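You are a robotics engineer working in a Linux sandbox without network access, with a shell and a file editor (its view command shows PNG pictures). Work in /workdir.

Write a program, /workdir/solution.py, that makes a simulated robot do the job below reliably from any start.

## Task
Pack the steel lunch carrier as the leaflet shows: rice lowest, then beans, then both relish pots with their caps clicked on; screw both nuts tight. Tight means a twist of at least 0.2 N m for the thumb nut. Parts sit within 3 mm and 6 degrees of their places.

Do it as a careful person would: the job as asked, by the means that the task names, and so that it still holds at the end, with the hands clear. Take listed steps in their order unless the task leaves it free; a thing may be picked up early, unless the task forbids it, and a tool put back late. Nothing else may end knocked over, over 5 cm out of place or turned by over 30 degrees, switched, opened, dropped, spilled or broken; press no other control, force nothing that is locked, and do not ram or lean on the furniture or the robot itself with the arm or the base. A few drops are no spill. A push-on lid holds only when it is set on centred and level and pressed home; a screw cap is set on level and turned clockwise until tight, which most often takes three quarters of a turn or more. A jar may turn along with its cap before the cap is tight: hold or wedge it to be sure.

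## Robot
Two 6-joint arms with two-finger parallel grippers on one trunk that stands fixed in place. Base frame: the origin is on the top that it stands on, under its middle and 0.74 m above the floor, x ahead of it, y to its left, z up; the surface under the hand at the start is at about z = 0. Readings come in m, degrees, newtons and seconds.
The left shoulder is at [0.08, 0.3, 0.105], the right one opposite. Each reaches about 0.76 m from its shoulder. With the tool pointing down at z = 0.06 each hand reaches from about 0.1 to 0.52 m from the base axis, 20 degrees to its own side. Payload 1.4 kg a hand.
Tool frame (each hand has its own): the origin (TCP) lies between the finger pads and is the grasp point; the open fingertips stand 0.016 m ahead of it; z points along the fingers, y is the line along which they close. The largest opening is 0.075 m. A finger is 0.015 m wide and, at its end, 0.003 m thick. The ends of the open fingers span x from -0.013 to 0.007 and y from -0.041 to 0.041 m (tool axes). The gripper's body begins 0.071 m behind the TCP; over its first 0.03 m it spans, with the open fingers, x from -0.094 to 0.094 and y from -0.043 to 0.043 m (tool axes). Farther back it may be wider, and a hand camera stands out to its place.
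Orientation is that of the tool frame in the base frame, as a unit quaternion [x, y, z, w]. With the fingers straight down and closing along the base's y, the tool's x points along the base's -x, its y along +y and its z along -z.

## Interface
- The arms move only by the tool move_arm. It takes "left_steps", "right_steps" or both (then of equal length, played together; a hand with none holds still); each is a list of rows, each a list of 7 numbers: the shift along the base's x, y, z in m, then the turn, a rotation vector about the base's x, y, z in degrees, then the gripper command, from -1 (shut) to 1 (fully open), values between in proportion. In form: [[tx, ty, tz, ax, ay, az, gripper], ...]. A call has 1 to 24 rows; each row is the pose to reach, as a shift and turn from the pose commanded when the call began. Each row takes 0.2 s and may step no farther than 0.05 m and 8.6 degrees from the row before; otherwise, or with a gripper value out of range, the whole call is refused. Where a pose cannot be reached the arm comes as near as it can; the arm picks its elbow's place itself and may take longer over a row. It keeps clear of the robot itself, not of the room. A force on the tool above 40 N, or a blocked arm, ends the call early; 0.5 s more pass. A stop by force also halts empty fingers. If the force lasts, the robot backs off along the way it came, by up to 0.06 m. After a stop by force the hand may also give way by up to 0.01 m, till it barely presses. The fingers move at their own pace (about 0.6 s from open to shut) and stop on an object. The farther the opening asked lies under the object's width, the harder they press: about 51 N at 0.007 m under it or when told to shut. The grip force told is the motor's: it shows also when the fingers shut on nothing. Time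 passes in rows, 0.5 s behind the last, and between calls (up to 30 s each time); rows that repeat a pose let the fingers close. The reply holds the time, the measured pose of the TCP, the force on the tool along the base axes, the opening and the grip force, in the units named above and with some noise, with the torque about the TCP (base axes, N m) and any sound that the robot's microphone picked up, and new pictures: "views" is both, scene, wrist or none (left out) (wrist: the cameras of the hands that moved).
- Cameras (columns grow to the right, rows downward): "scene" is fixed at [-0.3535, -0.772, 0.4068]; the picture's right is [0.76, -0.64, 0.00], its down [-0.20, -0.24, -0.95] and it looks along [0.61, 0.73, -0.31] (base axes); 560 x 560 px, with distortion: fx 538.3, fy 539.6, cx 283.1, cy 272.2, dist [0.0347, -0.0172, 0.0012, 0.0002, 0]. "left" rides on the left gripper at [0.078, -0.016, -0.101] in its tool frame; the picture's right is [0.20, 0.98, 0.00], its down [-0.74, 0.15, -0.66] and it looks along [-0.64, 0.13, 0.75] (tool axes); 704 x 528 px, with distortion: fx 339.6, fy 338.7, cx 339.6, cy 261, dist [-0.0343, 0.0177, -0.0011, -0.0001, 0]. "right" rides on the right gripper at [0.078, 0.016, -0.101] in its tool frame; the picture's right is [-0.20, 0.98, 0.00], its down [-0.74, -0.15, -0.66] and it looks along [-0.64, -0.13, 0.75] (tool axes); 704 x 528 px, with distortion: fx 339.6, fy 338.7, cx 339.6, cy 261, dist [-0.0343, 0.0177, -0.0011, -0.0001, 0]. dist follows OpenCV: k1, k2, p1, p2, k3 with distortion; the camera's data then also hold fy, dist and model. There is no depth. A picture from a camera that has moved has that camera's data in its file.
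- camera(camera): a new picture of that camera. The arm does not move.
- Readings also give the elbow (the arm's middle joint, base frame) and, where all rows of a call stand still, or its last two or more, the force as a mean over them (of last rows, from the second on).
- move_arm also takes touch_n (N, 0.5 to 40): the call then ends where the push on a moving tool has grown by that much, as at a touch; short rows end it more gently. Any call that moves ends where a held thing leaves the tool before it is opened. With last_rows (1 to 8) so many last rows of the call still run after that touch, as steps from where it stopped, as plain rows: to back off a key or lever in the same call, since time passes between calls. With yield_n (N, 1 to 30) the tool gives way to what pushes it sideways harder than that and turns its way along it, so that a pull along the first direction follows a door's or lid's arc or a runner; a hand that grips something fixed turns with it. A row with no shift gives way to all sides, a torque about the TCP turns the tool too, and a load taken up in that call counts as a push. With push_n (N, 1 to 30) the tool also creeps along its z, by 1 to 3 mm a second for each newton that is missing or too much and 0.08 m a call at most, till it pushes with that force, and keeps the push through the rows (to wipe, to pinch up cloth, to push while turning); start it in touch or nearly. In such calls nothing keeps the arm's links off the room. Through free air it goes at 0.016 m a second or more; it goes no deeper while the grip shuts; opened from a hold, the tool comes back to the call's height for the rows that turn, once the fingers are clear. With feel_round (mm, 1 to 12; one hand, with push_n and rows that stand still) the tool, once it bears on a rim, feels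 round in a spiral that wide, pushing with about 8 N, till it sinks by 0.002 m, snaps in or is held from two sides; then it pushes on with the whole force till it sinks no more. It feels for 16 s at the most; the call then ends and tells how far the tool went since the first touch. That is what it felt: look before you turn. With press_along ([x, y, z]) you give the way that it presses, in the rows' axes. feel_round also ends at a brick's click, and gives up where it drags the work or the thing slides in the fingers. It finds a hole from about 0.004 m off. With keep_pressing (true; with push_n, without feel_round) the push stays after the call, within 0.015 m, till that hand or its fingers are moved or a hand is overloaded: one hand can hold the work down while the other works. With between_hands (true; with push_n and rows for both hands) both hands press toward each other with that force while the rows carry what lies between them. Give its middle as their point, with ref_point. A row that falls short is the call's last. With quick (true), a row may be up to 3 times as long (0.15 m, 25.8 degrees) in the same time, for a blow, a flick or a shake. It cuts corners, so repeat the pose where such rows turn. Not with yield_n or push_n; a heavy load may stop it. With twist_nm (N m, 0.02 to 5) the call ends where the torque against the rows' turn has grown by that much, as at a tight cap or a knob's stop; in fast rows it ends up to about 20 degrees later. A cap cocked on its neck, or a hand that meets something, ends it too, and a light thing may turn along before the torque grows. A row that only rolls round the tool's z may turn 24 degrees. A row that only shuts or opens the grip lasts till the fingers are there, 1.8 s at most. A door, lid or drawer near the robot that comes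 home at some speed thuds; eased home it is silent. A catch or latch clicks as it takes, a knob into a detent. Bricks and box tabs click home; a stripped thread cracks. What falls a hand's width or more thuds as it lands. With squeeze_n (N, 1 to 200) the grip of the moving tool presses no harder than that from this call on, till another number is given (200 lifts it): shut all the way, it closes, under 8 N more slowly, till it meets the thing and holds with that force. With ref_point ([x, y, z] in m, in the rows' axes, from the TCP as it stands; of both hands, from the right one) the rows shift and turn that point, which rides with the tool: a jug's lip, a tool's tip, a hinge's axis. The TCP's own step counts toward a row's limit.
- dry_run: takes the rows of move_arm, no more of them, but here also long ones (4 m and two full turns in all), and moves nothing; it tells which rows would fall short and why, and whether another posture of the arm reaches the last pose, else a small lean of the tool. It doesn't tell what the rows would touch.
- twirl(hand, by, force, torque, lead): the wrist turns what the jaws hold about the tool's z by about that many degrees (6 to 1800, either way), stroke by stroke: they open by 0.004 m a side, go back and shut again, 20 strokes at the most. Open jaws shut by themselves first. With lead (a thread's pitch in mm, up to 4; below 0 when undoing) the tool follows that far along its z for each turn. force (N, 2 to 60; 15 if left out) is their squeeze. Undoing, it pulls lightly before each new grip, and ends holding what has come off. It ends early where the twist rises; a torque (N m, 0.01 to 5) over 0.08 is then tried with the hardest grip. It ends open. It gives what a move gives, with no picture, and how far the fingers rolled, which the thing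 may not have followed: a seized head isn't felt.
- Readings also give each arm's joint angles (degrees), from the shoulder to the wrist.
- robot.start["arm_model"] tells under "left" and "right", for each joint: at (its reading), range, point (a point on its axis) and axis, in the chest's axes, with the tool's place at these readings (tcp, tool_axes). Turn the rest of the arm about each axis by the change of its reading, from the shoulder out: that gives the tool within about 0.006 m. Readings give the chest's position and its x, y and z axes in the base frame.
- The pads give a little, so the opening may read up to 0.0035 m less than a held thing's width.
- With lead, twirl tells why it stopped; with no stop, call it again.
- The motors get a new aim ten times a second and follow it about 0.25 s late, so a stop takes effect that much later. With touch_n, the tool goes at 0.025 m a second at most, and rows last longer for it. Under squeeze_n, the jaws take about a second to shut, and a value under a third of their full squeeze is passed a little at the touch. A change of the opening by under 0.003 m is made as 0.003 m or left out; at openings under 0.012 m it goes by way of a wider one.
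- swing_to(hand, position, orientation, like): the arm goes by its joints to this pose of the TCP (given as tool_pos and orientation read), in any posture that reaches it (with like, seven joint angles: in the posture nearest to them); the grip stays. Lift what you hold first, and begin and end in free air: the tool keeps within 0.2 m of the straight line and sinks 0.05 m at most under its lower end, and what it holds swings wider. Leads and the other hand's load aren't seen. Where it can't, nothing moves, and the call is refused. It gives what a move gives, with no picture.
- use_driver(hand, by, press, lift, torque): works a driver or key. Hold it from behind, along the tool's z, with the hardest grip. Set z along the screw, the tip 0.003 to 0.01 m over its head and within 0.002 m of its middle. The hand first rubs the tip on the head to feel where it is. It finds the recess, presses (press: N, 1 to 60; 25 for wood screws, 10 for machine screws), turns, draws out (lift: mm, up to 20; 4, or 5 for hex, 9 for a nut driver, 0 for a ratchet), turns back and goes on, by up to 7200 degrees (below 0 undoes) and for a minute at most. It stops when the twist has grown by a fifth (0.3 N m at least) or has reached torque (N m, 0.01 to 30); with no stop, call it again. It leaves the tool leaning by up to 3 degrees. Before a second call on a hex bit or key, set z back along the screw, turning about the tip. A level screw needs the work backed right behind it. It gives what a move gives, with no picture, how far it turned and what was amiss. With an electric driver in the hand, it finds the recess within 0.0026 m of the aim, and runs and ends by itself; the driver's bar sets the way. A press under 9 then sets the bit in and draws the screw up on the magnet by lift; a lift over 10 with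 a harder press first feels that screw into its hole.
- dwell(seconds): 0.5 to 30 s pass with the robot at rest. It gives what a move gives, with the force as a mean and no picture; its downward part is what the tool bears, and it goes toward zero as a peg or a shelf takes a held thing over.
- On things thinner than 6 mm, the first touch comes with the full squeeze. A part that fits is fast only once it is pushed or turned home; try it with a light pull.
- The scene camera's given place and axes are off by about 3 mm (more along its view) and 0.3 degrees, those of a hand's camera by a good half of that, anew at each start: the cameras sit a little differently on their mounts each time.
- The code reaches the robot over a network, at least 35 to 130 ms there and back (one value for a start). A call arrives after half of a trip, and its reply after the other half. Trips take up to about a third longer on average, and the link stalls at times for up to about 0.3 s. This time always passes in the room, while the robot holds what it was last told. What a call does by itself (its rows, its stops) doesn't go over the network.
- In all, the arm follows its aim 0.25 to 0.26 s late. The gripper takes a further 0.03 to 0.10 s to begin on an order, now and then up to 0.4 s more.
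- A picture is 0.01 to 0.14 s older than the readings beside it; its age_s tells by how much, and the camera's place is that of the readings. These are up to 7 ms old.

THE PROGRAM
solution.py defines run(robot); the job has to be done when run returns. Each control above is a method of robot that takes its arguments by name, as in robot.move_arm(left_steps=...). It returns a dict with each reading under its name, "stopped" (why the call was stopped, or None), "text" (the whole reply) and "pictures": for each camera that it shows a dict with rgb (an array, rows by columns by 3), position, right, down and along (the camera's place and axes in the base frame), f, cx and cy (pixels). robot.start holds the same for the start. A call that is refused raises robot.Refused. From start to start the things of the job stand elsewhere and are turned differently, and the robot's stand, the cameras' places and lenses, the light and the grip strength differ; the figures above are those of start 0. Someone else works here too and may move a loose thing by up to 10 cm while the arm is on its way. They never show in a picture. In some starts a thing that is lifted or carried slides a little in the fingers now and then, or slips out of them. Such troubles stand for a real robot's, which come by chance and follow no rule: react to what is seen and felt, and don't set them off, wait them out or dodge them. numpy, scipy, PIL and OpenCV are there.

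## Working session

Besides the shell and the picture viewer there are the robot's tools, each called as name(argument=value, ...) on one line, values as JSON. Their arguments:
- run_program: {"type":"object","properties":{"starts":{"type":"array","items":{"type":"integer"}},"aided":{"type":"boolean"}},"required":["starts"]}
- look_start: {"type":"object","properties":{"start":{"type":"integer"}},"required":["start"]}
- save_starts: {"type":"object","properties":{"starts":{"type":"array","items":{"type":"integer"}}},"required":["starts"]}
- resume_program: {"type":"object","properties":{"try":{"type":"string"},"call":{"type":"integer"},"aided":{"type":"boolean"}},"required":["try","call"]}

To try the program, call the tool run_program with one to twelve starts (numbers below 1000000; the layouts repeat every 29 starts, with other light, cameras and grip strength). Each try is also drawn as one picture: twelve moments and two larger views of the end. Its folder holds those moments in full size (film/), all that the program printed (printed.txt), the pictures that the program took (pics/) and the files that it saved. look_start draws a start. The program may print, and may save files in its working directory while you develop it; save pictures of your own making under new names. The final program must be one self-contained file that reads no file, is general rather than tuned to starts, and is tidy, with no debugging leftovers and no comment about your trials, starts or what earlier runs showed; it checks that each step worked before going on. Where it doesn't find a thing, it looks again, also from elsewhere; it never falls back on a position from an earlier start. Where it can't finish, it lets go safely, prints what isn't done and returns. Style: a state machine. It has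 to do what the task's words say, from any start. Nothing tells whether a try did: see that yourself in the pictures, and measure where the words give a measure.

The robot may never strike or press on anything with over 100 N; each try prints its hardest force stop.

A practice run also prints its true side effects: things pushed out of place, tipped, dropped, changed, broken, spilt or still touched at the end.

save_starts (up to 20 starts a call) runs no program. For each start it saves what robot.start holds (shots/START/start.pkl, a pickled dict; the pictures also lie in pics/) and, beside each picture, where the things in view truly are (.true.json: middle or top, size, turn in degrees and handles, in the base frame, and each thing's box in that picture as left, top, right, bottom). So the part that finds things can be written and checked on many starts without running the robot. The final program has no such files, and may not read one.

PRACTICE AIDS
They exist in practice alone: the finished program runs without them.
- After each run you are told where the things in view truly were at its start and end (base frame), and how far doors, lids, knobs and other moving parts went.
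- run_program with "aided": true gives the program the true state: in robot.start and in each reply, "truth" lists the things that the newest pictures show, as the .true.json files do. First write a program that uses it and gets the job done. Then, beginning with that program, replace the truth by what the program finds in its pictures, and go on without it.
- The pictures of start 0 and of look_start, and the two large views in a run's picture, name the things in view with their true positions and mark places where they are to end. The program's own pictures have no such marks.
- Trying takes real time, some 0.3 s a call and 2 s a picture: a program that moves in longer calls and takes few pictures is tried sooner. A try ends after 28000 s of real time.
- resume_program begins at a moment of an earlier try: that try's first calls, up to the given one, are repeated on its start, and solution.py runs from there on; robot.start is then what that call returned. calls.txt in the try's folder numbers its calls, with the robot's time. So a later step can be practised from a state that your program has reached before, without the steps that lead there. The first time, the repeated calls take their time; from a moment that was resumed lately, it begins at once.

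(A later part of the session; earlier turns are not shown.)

View /tmp/m0.png

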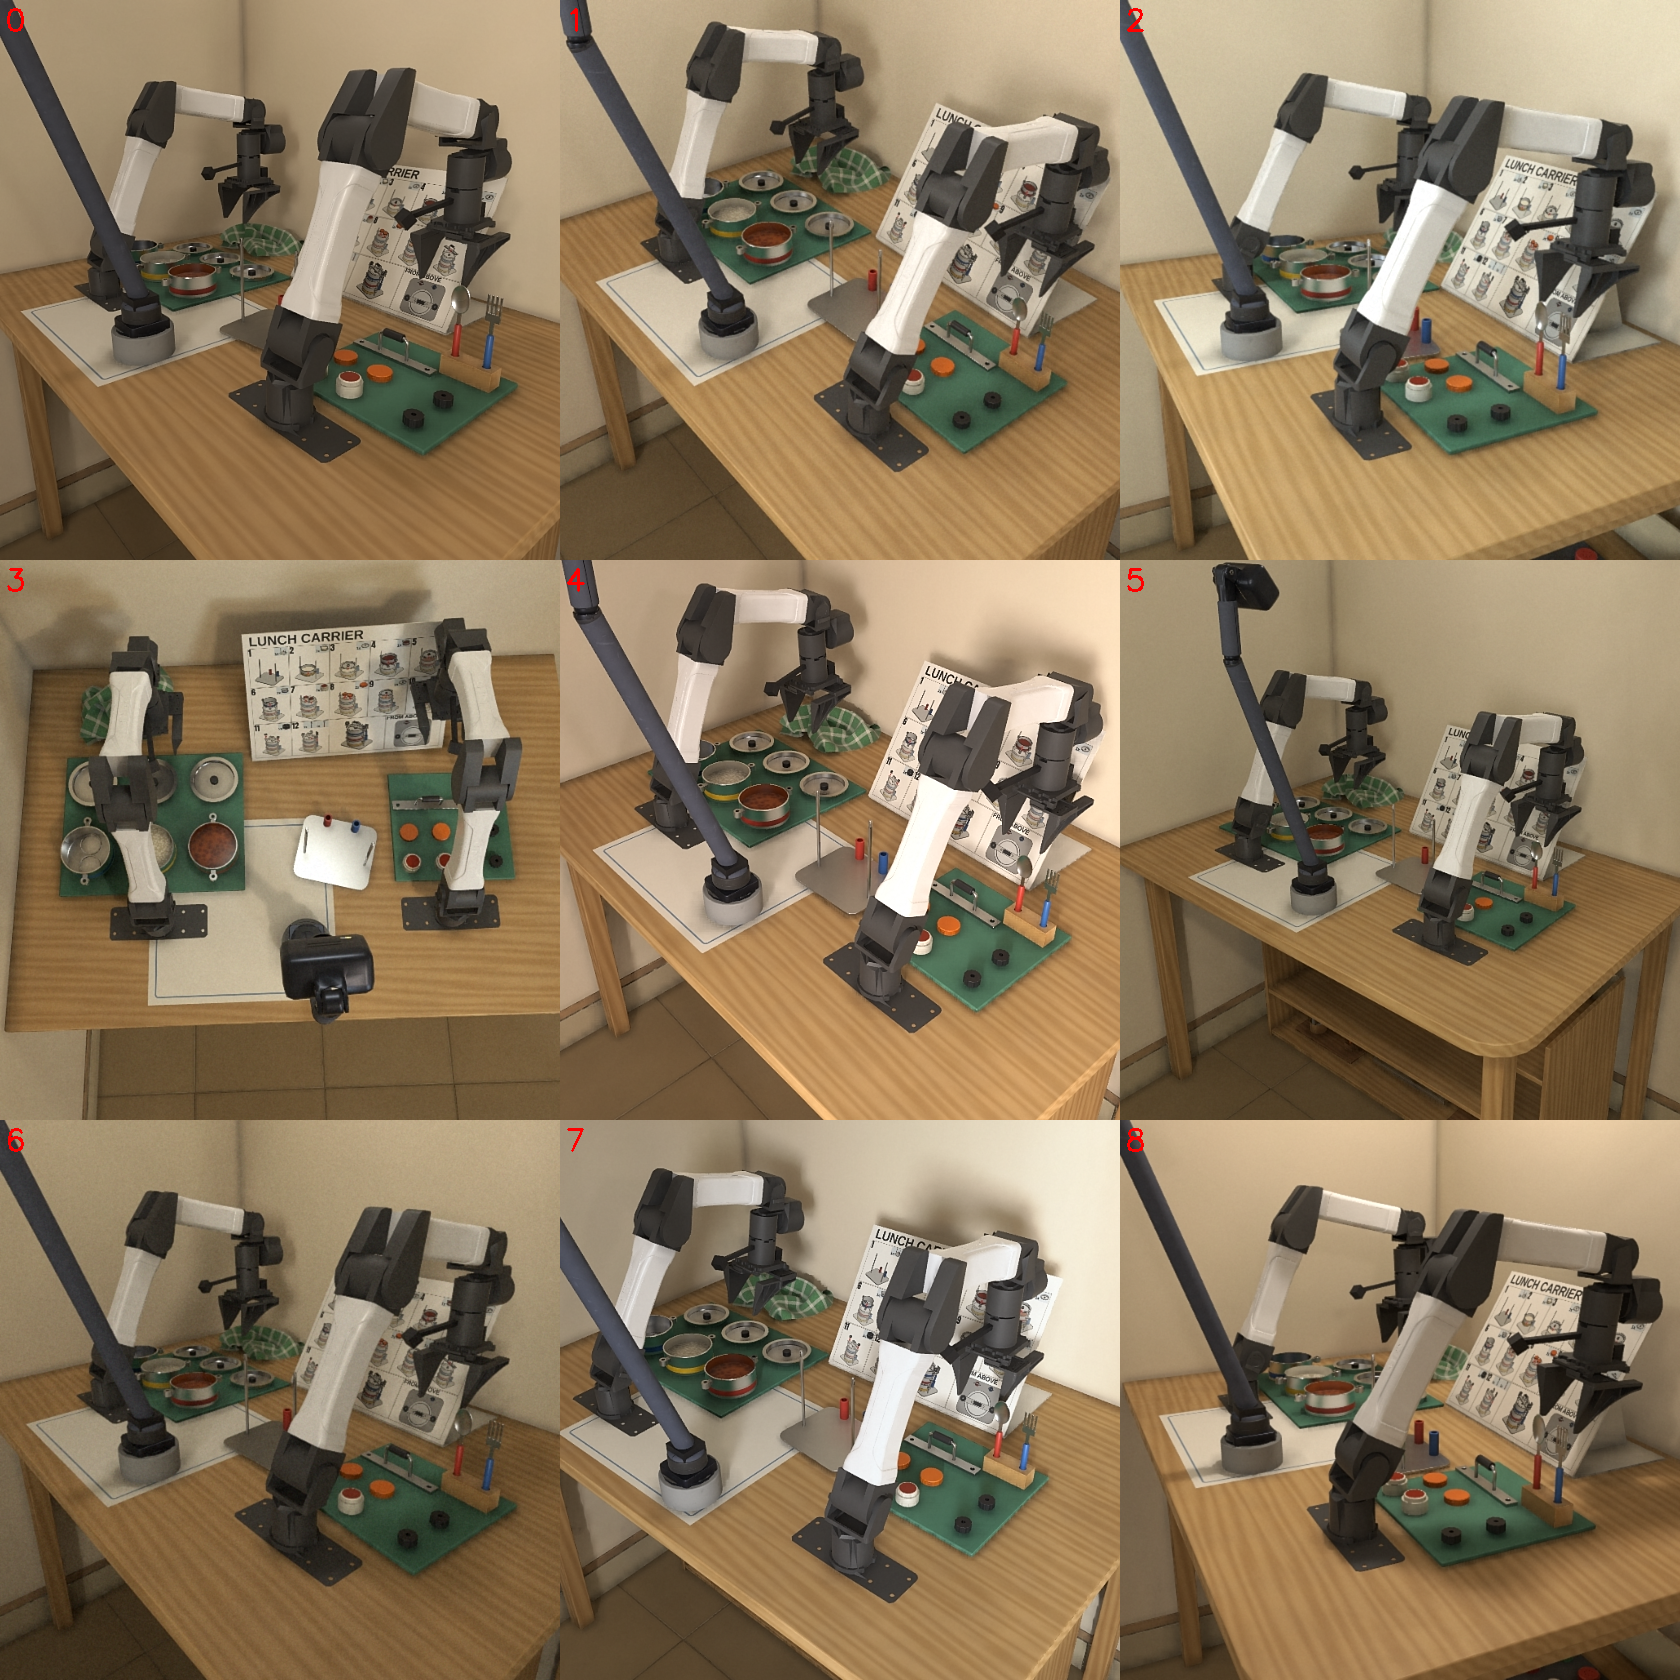

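View /tmp/m1.png

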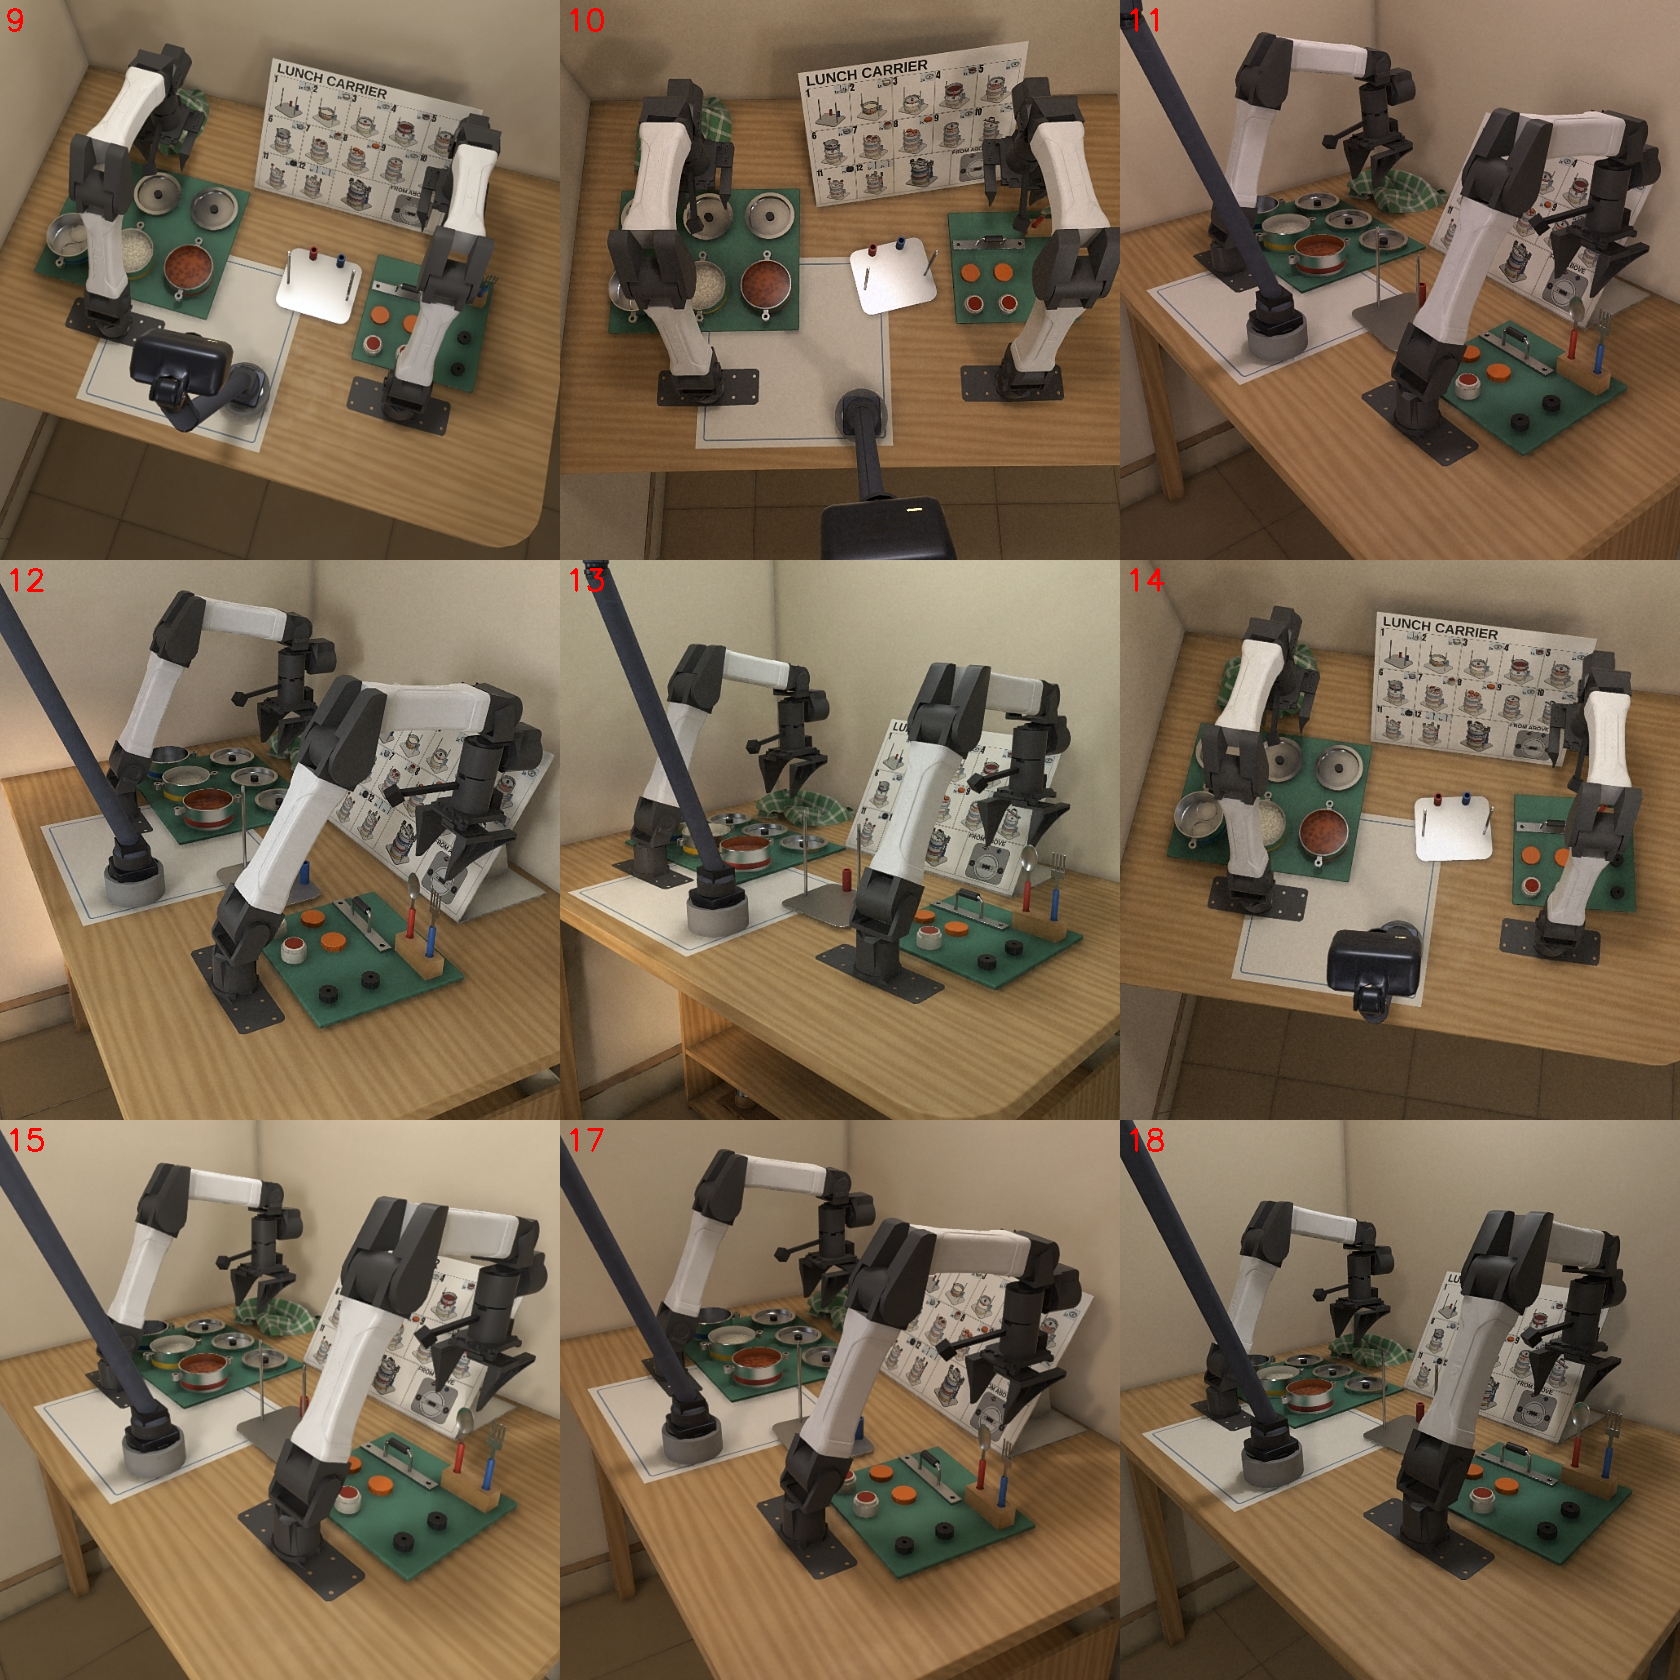

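```bash
mkdir -p /workdir/dev; cd /workdir/dev; cat > kin.py <<'E'
import numpy as np, pickle
from scipy.spatial.transform import Rotation as Rot
from scipy.optimize import least_squares
def rv(v): return Rot.from_rotvec(v).as_matrix()
class Kin:
    def __init__(s,start,side):
        m=start['arm_model'][side]; k=[0,1,3,4,5,6]
        c=np.array(start['chest position'])
        s.at=np.array(m['at'])[k]; s.rng=np.array(m['range'])[k]
        s.pt=np.array(m['point'])[k]+c; s.ax=np.array(m['axis'])[k]; s.ax/=np.linalg.norm(s.ax,axis=1)[:,None]
        s.tcp=np.array(m['tcp'])+c; s.R=Rot.from_matrix(np.array(m['tool_axes']).T).as_matrix()
    def fk(s,q):
        p,R=s.tcp.copy(),s.R.copy()
        for i in range(5,-1,-1):
            M=rv(s.ax[i]*np.radians(q[i]-s.at[i])); p=s.pt[i]+M@(p-s.pt[i]); R=M@R
        return p,R
    def ik(s,p,R,q0=None,lim=True):
        def f(q):
            a,B=s.fk(q); return np.r_[(a-p)*1000,np.degrees(Rot.from_matrix(B@R.T).as_rotvec())*3]
        q0=s.at if q0 is None else q0
        r=least_squares(f,np.clip(q0,s.rng[:,0]+.01,s.rng[:,1]-.01),bounds=(s.rng[:,0],s.rng[:,1]) if lim else (-np.inf,np.inf))
        return r.x,np.linalg.norm(r.fun)
DOWN=np.diag([-1.,1,-1])
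def ori(yaw=0,pitch=0,roll=0):
    return rv([0,0,np.radians(yaw)])@rv([0,-np.radians(pitch),0])@DOWN@rv([0,0,np.radians(roll)])
if __name__=='__main__':
    st=pickle.load(open('../shots/0/start.pkl','rb'))
    K=Kin(st,'right')
    np.set_printoptions(precision=1,suppress=True,linewidth=200)
    print('min outward pitch needed (deg), rows z, cols r')
    rs=np.arange(.10,.50,.03); print('     ',rs*1000)
    for z in [.01,.03,.06,.1,.12,.14,.15,.16,.17,.18,.2,.22,.25]:
        o=[]
        for r in rs:
            for pit in range(0,60,1):
                q,e=K.ik(np.array([.06+r,-.3,z]),ori(0,pit))
                if e<.3: break
            o.append(pit)
        print(z,o)
E
python3 kin.py
```

```text
min outward pitch needed (deg), rows z, cols r
      [100. 130. 160. 190. 220. 250. 280. 310. 340. 370. 400. 430. 460. 490.]
0.01 [0, 0, 0, 0, 0, 0, 0, 0, 0, 0, 0, 0, 0, 5]
0.03 [0, 0, 0, 0, 0, 0, 0, 0, 0, 0, 0, 0, 0, 7]
0.06 [0, 0, 0, 0, 0, 0, 0, 0, 0, 0, 0, 0, 3, 9]
0.1 [0, 0, 0, 0, 0, 0, 0, 0, 0, 0, 0, 3, 8, 14]
0.12 [0, 0, 0, 0, 0, 0, 0, 0, 0, 0, 2, 6, 11, 16]
0.14 [0, 0, 0, 0, 0, 0, 0, 0, 0, 1, 5, 9, 13, 19]
0.15 [0, 0, 0, 0, 0, 0, 0, 0, 0, 3, 6, 10, 15, 20]
0.16 [6, 0, 0, 0, 0, 0, 0, 0, 2, 5, 8, 12, 16, 22]
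0.17 [10, 3, 0, 0, 0, 0, 0, 1, 4, 7, 10, 14, 18, 23]
0.18 [15, 7, 3, 1, 0, 1, 2, 3, 6, 8, 12, 15, 19, 25]
0.2 [22, 15, 10, 7, 6, 6, 6, 8, 10, 12, 15, 18, 23, 28]
0.22 [29, 21, 16, 13, 11, 11, 11, 12, 14, 16, 19, 22, 26, 31]
0.25 [37, 30, 25, 21, 19, 18, 18, 19, 20, 22, 24, 27, 31, 36]
```

```bash
cd /workdir/dev; cat > lib0.py <<'E'
import numpy as np, pickle, os, time
from scipy.spatial.transform import Rotation as Rot
def rv(v): return Rot.from_rotvec(v).as_matrix()
DOWN=np.diag([-1.,1,-1])
def ori(yaw=0,pitch=0,roll=0):
    return rv([0,0,np.radians(yaw)])@rv([0,-np.radians(pitch),0])@DOWN@rv([0,0,np.radians(roll)])
np.set_printoptions(precision=4,suppress=True,linewidth=200)
LOG=[]
class Arm:
    def __init__(s,robot,side):
        s.r=robot; s.side=side; s.read(robot.start); s.cp,s.cR=s.p.copy(),s.R.copy(); s.g=1.0
    def read(s,d):
        s.d=d; s.p=np.array(d[s.side+'_tool_pos']); s.R=Rot.from_quat(d[s.side+'_orientation']).as_matrix()
    def go(s,p,R,g=None,step=.03,turn=7,hold=0,**kw):
        p=np.array(p,float)
        if g is not None: s.g=g
        while True:
            dp=p-s.cp; w=np.degrees(Rot.from_matrix(R@s.cR.T).as_rotvec())
            n=int(max(1,np.ceil(np.linalg.norm(dp)/step),np.ceil(np.linalg.norm(w)/turn)))
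            m=min(n,24-hold)
            rows=[[*(dp*i/n),*(w*i/n),s.g] for i in range(1,m+1)]
            if m==n: rows+=[rows[-1]]*hold
            d=s.r.move_arm(**{s.side+'_steps':[[float(x) for x in r] for r in rows]},**kw)
            s.cp=s.cp+dp*m/n; s.cR=rv(np.radians(w*m/n))@s.cR; s.read(d)
            print(s.side,'t',d['time_s'],'cmd',s.cp,'err mm',(s.p-s.cp)*1e3,'deg',np.degrees(Rot.from_matrix(s.R@s.cR.T).as_rotvec()).round(1),'q',d[s.side+'_joint angles'],'F',d[s.side+'_contact_force'],'w',d[s.side+'_width'],d['stopped'])
            if m==n or d['stopped']: return d
    def shot(s,name,cam=None):
        d=s.r.camera(camera=cam or s.side)
        LOG.append((name,d)); return d
def dump():
    pickle.dump(LOG,open('log.pkl','wb'))
E
cat lib0.py > ../solution.py; cat >> ../solution.py <<'E'
def run(robot):
    print(os.getcwd(), os.listdir('.'))
    L,R=Arm(robot,'left'),Arm(robot,'right')
    R.go([.36,-.25,.2],ori(0,20))
    R.go([.36,-.2,.24],ori(10,50))
    d=R.shot('a'); print(d['text']); print(d.keys())
    for y in (-.17,-.07,.03):
        for x,z in ((.43,.24),(.40,.17)):
            R.go([x,y,z],ori(15,70))
            R.shot('leaf')
    R.go([.33,-.1,.26],ori(30,40)); R.shot('fr')
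    R.go([.28,-.1,.24],ori(30,20)); R.shot('fr')
    R.go([.28,-.28,.2],ori(0,15)); R.shot('tray')
    R.go([.2,-.28,.14],ori(0,0)); R.shot('tray')
    L.go([.36,.3,.2],ori(0,15)); L.shot('board')
    L.go([.26,.3,.16],ori(0,0)); L.shot('board')
    L.go([.23,.42,.12],ori(0,0)); L.shot('board')
    d=L.go([.23,.2,.12],ori(0,0)); print(d['text']); L.shot('board')
    dump()
E
```

```text
(no output)
```

run_program(starts=[0], aided=true)

```text
start 0: the program ran to its end; ended at 26 s after 31 calls; force stops 0; side effects: none; picture: runs/004_start0/film.png
truly, at the start (base frame, m): lunch carrier frame middle [0.213, -0.079, 0.084], turned -82.0 degrees; rice tin middle [0.205, 0.314, 0.031], turned 0.0 degrees; dished tin lid middle [0.363, 0.444, 0.015], turned 180.0 degrees; bean tin middle [0.205, 0.184, 0.031], turned 0.0 degrees; dished tin lid middle [0.363, 0.314, 0.015], turned 180.0 degrees; relish tin middle [0.205, 0.444, 0.031], turned 0.0 degrees; dished tin lid middle [0.363, 0.184, 0.015], turned 180.0 degrees; relish pot middle [0.154, -0.249, 0.02], turned -178.0 degrees; relish pot middle [0.156, -0.317, 0.02], turned -178.0 degrees; carrying bar middle [0.286, -0.29, 0.032], turned -88.0 degrees; red lunch spoon middle [0.318, -0.379, 0.078], turned -88.0 degrees; blue lunch fork middle [0.32, -0.429, 0.077], turned -88.0 degrees; relish pot cap middle [0.222, -0.247, 0.013], turned -178.0 degrees; thumb nut middle [0.16, -0.424, 0.016], turned -178.0 degrees; relish pot cap middle [0.224, -0.315, 0.013], turned -178.0 degrees; thumb nut middle [0.228, -0.422, 0.016], turned -178.0 degrees
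truly, at the end (base frame, m): lunch carrier frame middle [0.213, -0.079, 0.084], turned -82.0 degrees; rice tin middle [0.205, 0.314, 0.031], turned 0.0 degrees; dished tin lid middle [0.363, 0.444, 0.015], turned 180.0 degrees; bean tin middle [0.205, 0.184, 0.031], turned 0.0 degrees; dished tin lid middle [0.363, 0.314, 0.015], turned 180.0 degrees; relish tin middle [0.205, 0.444, 0.031], turned 0.0 degrees; dished tin lid middle [0.363, 0.184, 0.015], turned 180.0 degrees; relish pot middle [0.154, -0.249, 0.02], turned -178.0 degrees; relish pot middle [0.156, -0.317, 0.02], turned -178.0 degrees; carrying bar middle [0.286, -0.29, 0.032], turned -88.0 degrees; red lunch spoon middle [0.318, -0.379, 0.078], turned -88.0 degrees; blue lunch fork middle [0.32, -0.429, 0.077], turned -88.0 degrees; relish pot cap middle [0.222, -0.247, 0.013], turned -178.0 degrees; thumb nut middle [0.16, -0.424, 0.016], turned -178.0 degrees; relish pot cap middle [0.224, -0.315, 0.013], turned -178.0 degrees; thumb nut middle [0.228, -0.422, 0.016], turned -178.0 degrees

right t 8.9 cmd [ 0.4  -0.07  0.17] err mm [ 0.6  0.4 -0.5] deg [-0.3  0.3 -0. ] q [43.5, -10.7, 0.0, 129.8, -6.2, 116.6, 10.5] F [4.1, 0.7, 2.1] w 0.075 None
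right t 10.7 cmd [0.43 0.03 0.24] err mm [-0.4 -1.9 -1. ] deg [-0.1  0.2 -0. ] q [51.3, 7.4, 0.0, 96.0, 11.1, 123.8, 14.2] F [-4.0, -7.4, -5.0] w 0.075 None
right t 12.0 cmd [0.4  0.03 0.17] err mm [ 0.5  0.5 -2.4] deg [-0.5  0.5  0.1] q [55.2, 6.4, 0.0, 112.8, -3.0, 127.2, 16.2] F [2.1, 2.9, 2.0] w 0.075 None
right t 13.9 cmd [ 0.33 -0.1   0.26] err mm [-0.4 -0.5 -3.2] deg [-0.3  0.2  0. ] q [38.3, -7.3, 0.0, 86.9, 61.0, 95.4, 6.3] F [-3.9, -1.7, -5.6] w 0.075 None
right t 15.2 cmd [ 0.28 -0.1   0.24] err mm [ 1.3 -1.4 -0.4] deg [-0.1 -0.3 -0.1] q [42.7, 2.2, 0.0, 75.3, 82.8, 94.7, 12.0] F [4.1, 0.5, 3.7] w 0.075 None
right t 17.4 cmd [ 0.28 -0.28  0.2 ] err mm [ 0.7 -0.1  0.1] deg [-0.2  0.2  0.1] q [5.4, -12.2, 0.0, 97.2, 80.3, 91.6, 5.0] F [1.2, 2.5, -1.9] w 0.075 None
right t 18.9 cmd [ 0.2  -0.28  0.14] err mm [ 2.9 -1.1 -0.4] deg [-0.1 -0.5 -0.1] q [5.9, -18.8, 0.0, 116.8, 81.5, 90.2, 6.0] F [4.1, 0.8, 3.9] w 0.075 None
left t 20.2 cmd [0.36 0.3  0.2 ] err mm [ 0.8 -0.9 -0.5] deg [-0.1  0.2  0.1] q [0.1, 4.6, 0.0, 81.9, 78.8, 90.0, 0.2] F [-1.1, -1.0, -0.7] w 0.075 None
left t 21.6 cmd [0.26 0.3  0.16] err mm [ 2.7 -0.2 -0.7] deg [ 0.  -0.3 -0.1] q [0.1, -5.4, 0.0, 101.9, 83.2, 90.0, 0.0] F [4.0, 0.6, 2.6] w 0.075 None
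left t 23.3 cmd [0.23 0.42 0.12] err mm [-0.6  0.6  1.9] deg [ 0.3 -0.1  0.1] q [-29.3, -6.1, 0.0, 111.1, 74.7, 90.3, -29.2] F [2.4, -1.0, 3.6] w 0.075 None
left t 25.6 cmd [0.23 0.2  0.12] err mm [-2.9  1.  -0.5] deg [-0.2  0.3  0.1] q [24.8, -8.3, 0.0, 113.6, 74.9, 89.6, 24.9] F [-2.6, 3.2, -1.0] w 0.075 None
time_s: 25.6
left_tool_pos: [0.2271, 0.201, 0.1195]
left_orientation: [-0.001, 1.0, -0.002, -0.003]
left_contact_force: [-2.6, 3.2, -1.0]
left_torque: [0.0, 0.06, -0.1]
left_width: 0.075
left_finger_force: 0.0
left_joint angles: [24.8, -8.3, 0.0, 113.6, 74.9, 89.6, 24.9]
left_elbow: [0.0439, 0.308, 0.3659]
right_tool_pos: [0.2024, -0.2808, 0.1396]
right_orientation: [-0.001, 1.0, -0.002, 0.003]
right_contact_force: [0.8, -0.9, 1.1]
right_torque: [-0.04, -0.04, 0.02]
right_width: 0.075
right_finger_force: 0.0
right_joint angles: [6.1, -18.8, 0.0, 116.8, 81.6, 90.2, 6.0]
right_elbow: [-0.005, -0.3071, 0.355]
left joints allow a turn about the tool's z of: [160.0, -90.0]
chest position: [-0.0, -0.0001, 0.1051]
chest axes: [[1.0, 0.0, 0.0], [0.0, 1.0, 0.0], [0.0, 0.0, 1.0]]
```

```bash
cd /workdir/runs/004_start0; ls . pics film; head -c 3000 printed.txt; cat calls.txt | head -20
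```

```text
.:
calls.txt
film
film.png
log.pkl
pics
printed.txt
solution.py

film:
00_0s.png
01_0s.png
02_6s.png
03_6s.png
04_12s.png
05_12s.png
06_17s.png
07_17s.png
08_23s.png
09_23s.png
10_26s.png
11_26s.png

pics:
000_left.json
000_left.png
000_right.json
000_right.png
000_scene.json
000_scene.png
003_right.json
003_right.png
005_right.json
005_right.png
008_right.json
008_right.png
010_right.json
010_right.png
012_right.json
012_right.png
014_right.json
014_right.png
017_right.json
017_right.png
019_right.json
019_right.png
021_right.json
021_right.png
024_right.json
024_right.png
026_right.json
026_right.png
028_left.json
028_left.png
030_left.json
030_left.png
033_left.json
033_left.png
035_left.json
035_left.png
/workdir/runs/004_start0 ['.link', 'solution.py', 'printed.txt', 'pics']
right t 1.4 cmd [ 0.36 -0.25  0.2 ] err mm [1.1 0.8 0.1] deg [0.3 0.2 0.1] q [9.9, 0.8, 0.0, 86.3, 73.2, 93.0, 9.4] F [3.6, 0.0, 2.9] w 0.075 None
right t 3.2 cmd [ 0.36 -0.2   0.24] err mm [ 0.1 -0.5 -0.1] deg [-0.1  0.3 -0. ] q [22.1, -21.4, 0.0, 107.0, 45.3, 99.3, 8.0] F [4.4, 0.0, 5.3] w 0.075 None
taken
dict_keys(['stopped', 'text', 'taken', 'truth', 'pictures'])
right t 4.5 cmd [ 0.43 -0.17  0.24] err mm [-0.9  0.   2. ] deg [ 0.3  0.2 -0.2] q [21.9, -20.1, 0.0, 120.9, 9.4, 96.6, 2.8] F [-0.9, 1.2, 2.7] w 0.075 None
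right t 5.9 cmd [ 0.4  -0.17  0.17] err mm [ 1.  -0.6  0.7] deg [-0.3  0.3  0.1] q [24.4, -25.0, 0.0, 139.8, -4.1, 98.7, 3.1] F [4.3, 0.3, 1.0] w 0.075 None
right t 7.6 cmd [ 0.43 -0.07  0.24] err mm [-0.8 -1.5 -0.3] deg [-0.   0.1  0. ] q [39.4, -8.5, 0.0, 112.5, 7.9, 112.8, 8.8] F [-2.0, -2.7, -2.2] w 0.075 None
right t 8.9 cmd [ 0.4  -0.07  0.17] err mm [ 0.6  0.4 -0.5] deg [-0.3  0.3 -0. ] q [43.5, -10.7, 0.0, 129.8, -6.2, 116.6, 10.5] F [4.1, 0.7, 2.1] w 0.075 None
right t 10.7 cmd [0.43 0.03 0.24] err mm [-0.4 -1.9 -1. ] deg [-0.1  0.2 -0. ] q [51.3, 7.4, 0.0, 96.0, 11.1, 123.8, 14.2] F [-4.0, -7.4, -5.0] w 0.075 None
right t 12.0 cmd [0.4  0.03 0.17] err mm [ 0.5  0.5 -2.4] deg [-0.5  0.5  0.1] q [55.2, 6.4, 0.0, 112.8, -3.0, 127.2, 16.2] F [2.1, 2.9, 2.0] w 0.075 None
right t 13.9 cmd [ 0.33 -0.1   0.26] err mm [-0.4 -0.5 -3.2] deg [-0.3  0.2  0. ] q [38.3, -7.3, 0.0, 86.9, 61.0, 95.4, 6.3] F [-3.9, -1.7, -5.6] w 0.075 None
right t 15.2 cmd [ 0.28 -0.1   0.24] err mm [ 1.3 -1.4 -0.4] deg [-0.1 -0.3 -0.1] q [42.7, 2.2, 0.0, 75.3, 82.8, 94.7, 12.0] F [4.1, 0.5, 3.7] w 0.075 None
right t 17.4 cmd [ 0.28 -0.28  0.2 ] err mm [ 0.7 -0.1  0.1] deg [-0.2  0.2  0.1] q [5.4, -12.2, 0.0, 97.2, 80.3, 91.6, 5.0] F [1.2, 2.5, -1.9] w 0.075 None
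right t 18.9 cmd [ 0.2  -0.28  0.14] err mm [ 2.9 -1.1 -0.4] deg [-0.1 -0.5 -0.1] q [5.9, -18.8, 0.0, 116.8, 81.5, 90.2, 6.0] F [4.1, 0.8, 3.9] w 0.075 None
left t 20.2 cmd [0.36 0.3  0.2 ] err mm [ 0.8 -0.9 -0.5] deg [-0.1  0.2  0.1] q [0.1, 4.6, 0.0, 81.9, 78.8, 90.0, 0.2] F [-1.1, -1.0, -0.7] w 0.075 None
left t 21.6 cmd [0.26 0.3  0.16] err mm [ 2.7 -0.2 -0.7] deg [ 0.  -0.3 -0.1] q [0.1, -5.4, 0.0, 101.9, 83.2, 90.0, 0.0] F [4.0, 0.6, 2.6] w 0.075 None
left t 23.3 cmd [0.23 0.42 0.12] err mm [-0.6  0.6  1.9] deg [ 0.3 -0.1  0.1] q [-29.3, -6.1, 0.0, 111.1, 74.7, 90.3, -29.2] F [2.4, -1.0, 3.6] w 0.075 None
left t 25.6 cmd [0.23 0.2  0.12] err mm [-2.9  1.  -0.5] deg [-0.2  0.3  0.1] q [24.8, -8.3, 0.0, 113.6, 74.9, 89.6, 24.9] F [-2.6, 3.2, -1.0] w 0.075 None
time_s: 25.6
left_tool_pos: [0.2271, 0.201, 0.1195]
left_orientation: [-0.001, 1.0, -0.002, -0.003]
left_contact_force: [-2.6, 3.2, -1.0]
left_torque: [0.0, 0.06, -0.1]
left_width: 0.075
left_finger_force: 0.0
left_joint angles: [24.8, -8.3, 0.0, 113.6, 74.9, 89.6, 24.9]
left_elbow: [0.0439, 0.308, 0.3659]
right_tool_pos: [0.2024, -0.2808, 0.1396]
right_orientati1 1.4 s move_arm
2 3.2 s move_arm
3 3.3 s camera
4 4.5 s move_arm
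5 4.5 s camera
6 5.9 s move_arm
7 6.0 s camera
8 7.6 s move_arm
9 7.7 s camera
10 8.9 s move_arm
11 9.0 s camera
12 10.7 s move_arm
13 10.8 s camera
14 12.0 s move_arm
15 12.1 s camera
16 13.9 s move_arm
17 14.0 s camera
18 15.2 s move_arm
19 15.3 s camera
20 17.4 s move_arm
```

```bash
cd /workdir/dev; cat > mont.py <<'E'
import sys,cv2,numpy as np,os
# mont.py out cols scale [rot] files...
out,cols,sc=sys.argv[1],int(sys.argv[2]),float(sys.argv[3]); fs=sys.argv[4:]
rot=fs[0]=='rot'; fs=fs[rot:]
ims=[]
for f in fs:
    im=cv2.imread(f)
    if rot: im=im[::-1,::-1].copy()
    im=cv2.resize(im,None,fx=sc,fy=sc,interpolation=cv2.INTER_CUBIC if sc>1 else cv2.INTER_AREA)
    cv2.putText(im,os.path.basename(f)[:-4],(4,16),0,.55,(0,255,255),1,cv2.LINE_AA); ims.append(im)
H=max(i.shape[0] for i in ims);W=max(i.shape[1] for i in ims)
ims=[cv2.copyMakeBorder(i,0,H-i.shape[0],0,W-i.shape[1],0) for i in ims]
while len(ims)%cols: ims.append(np.zeros_like(ims[0]))
cv2.imwrite(out,np.vstack([np.hstack(ims[i:i+cols]) for i in range(0,len(ims),cols)]))
E
cd ../runs/004_start0/pics; python3 ../../../dev/mont.py /tmp/a.png 2 1.3 rot 005_right.png 008_right.png 010_right.png 012_right.png 014_right.png 017_right.png;  python3 ../../../dev/mont.py /tmp/b.png 2 1.2 019_right.png 021_right.png 024_right.png 026_right.png 028_left.png 030_left.png 033_left.png 035_left.png
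```

```text
(no output)
```

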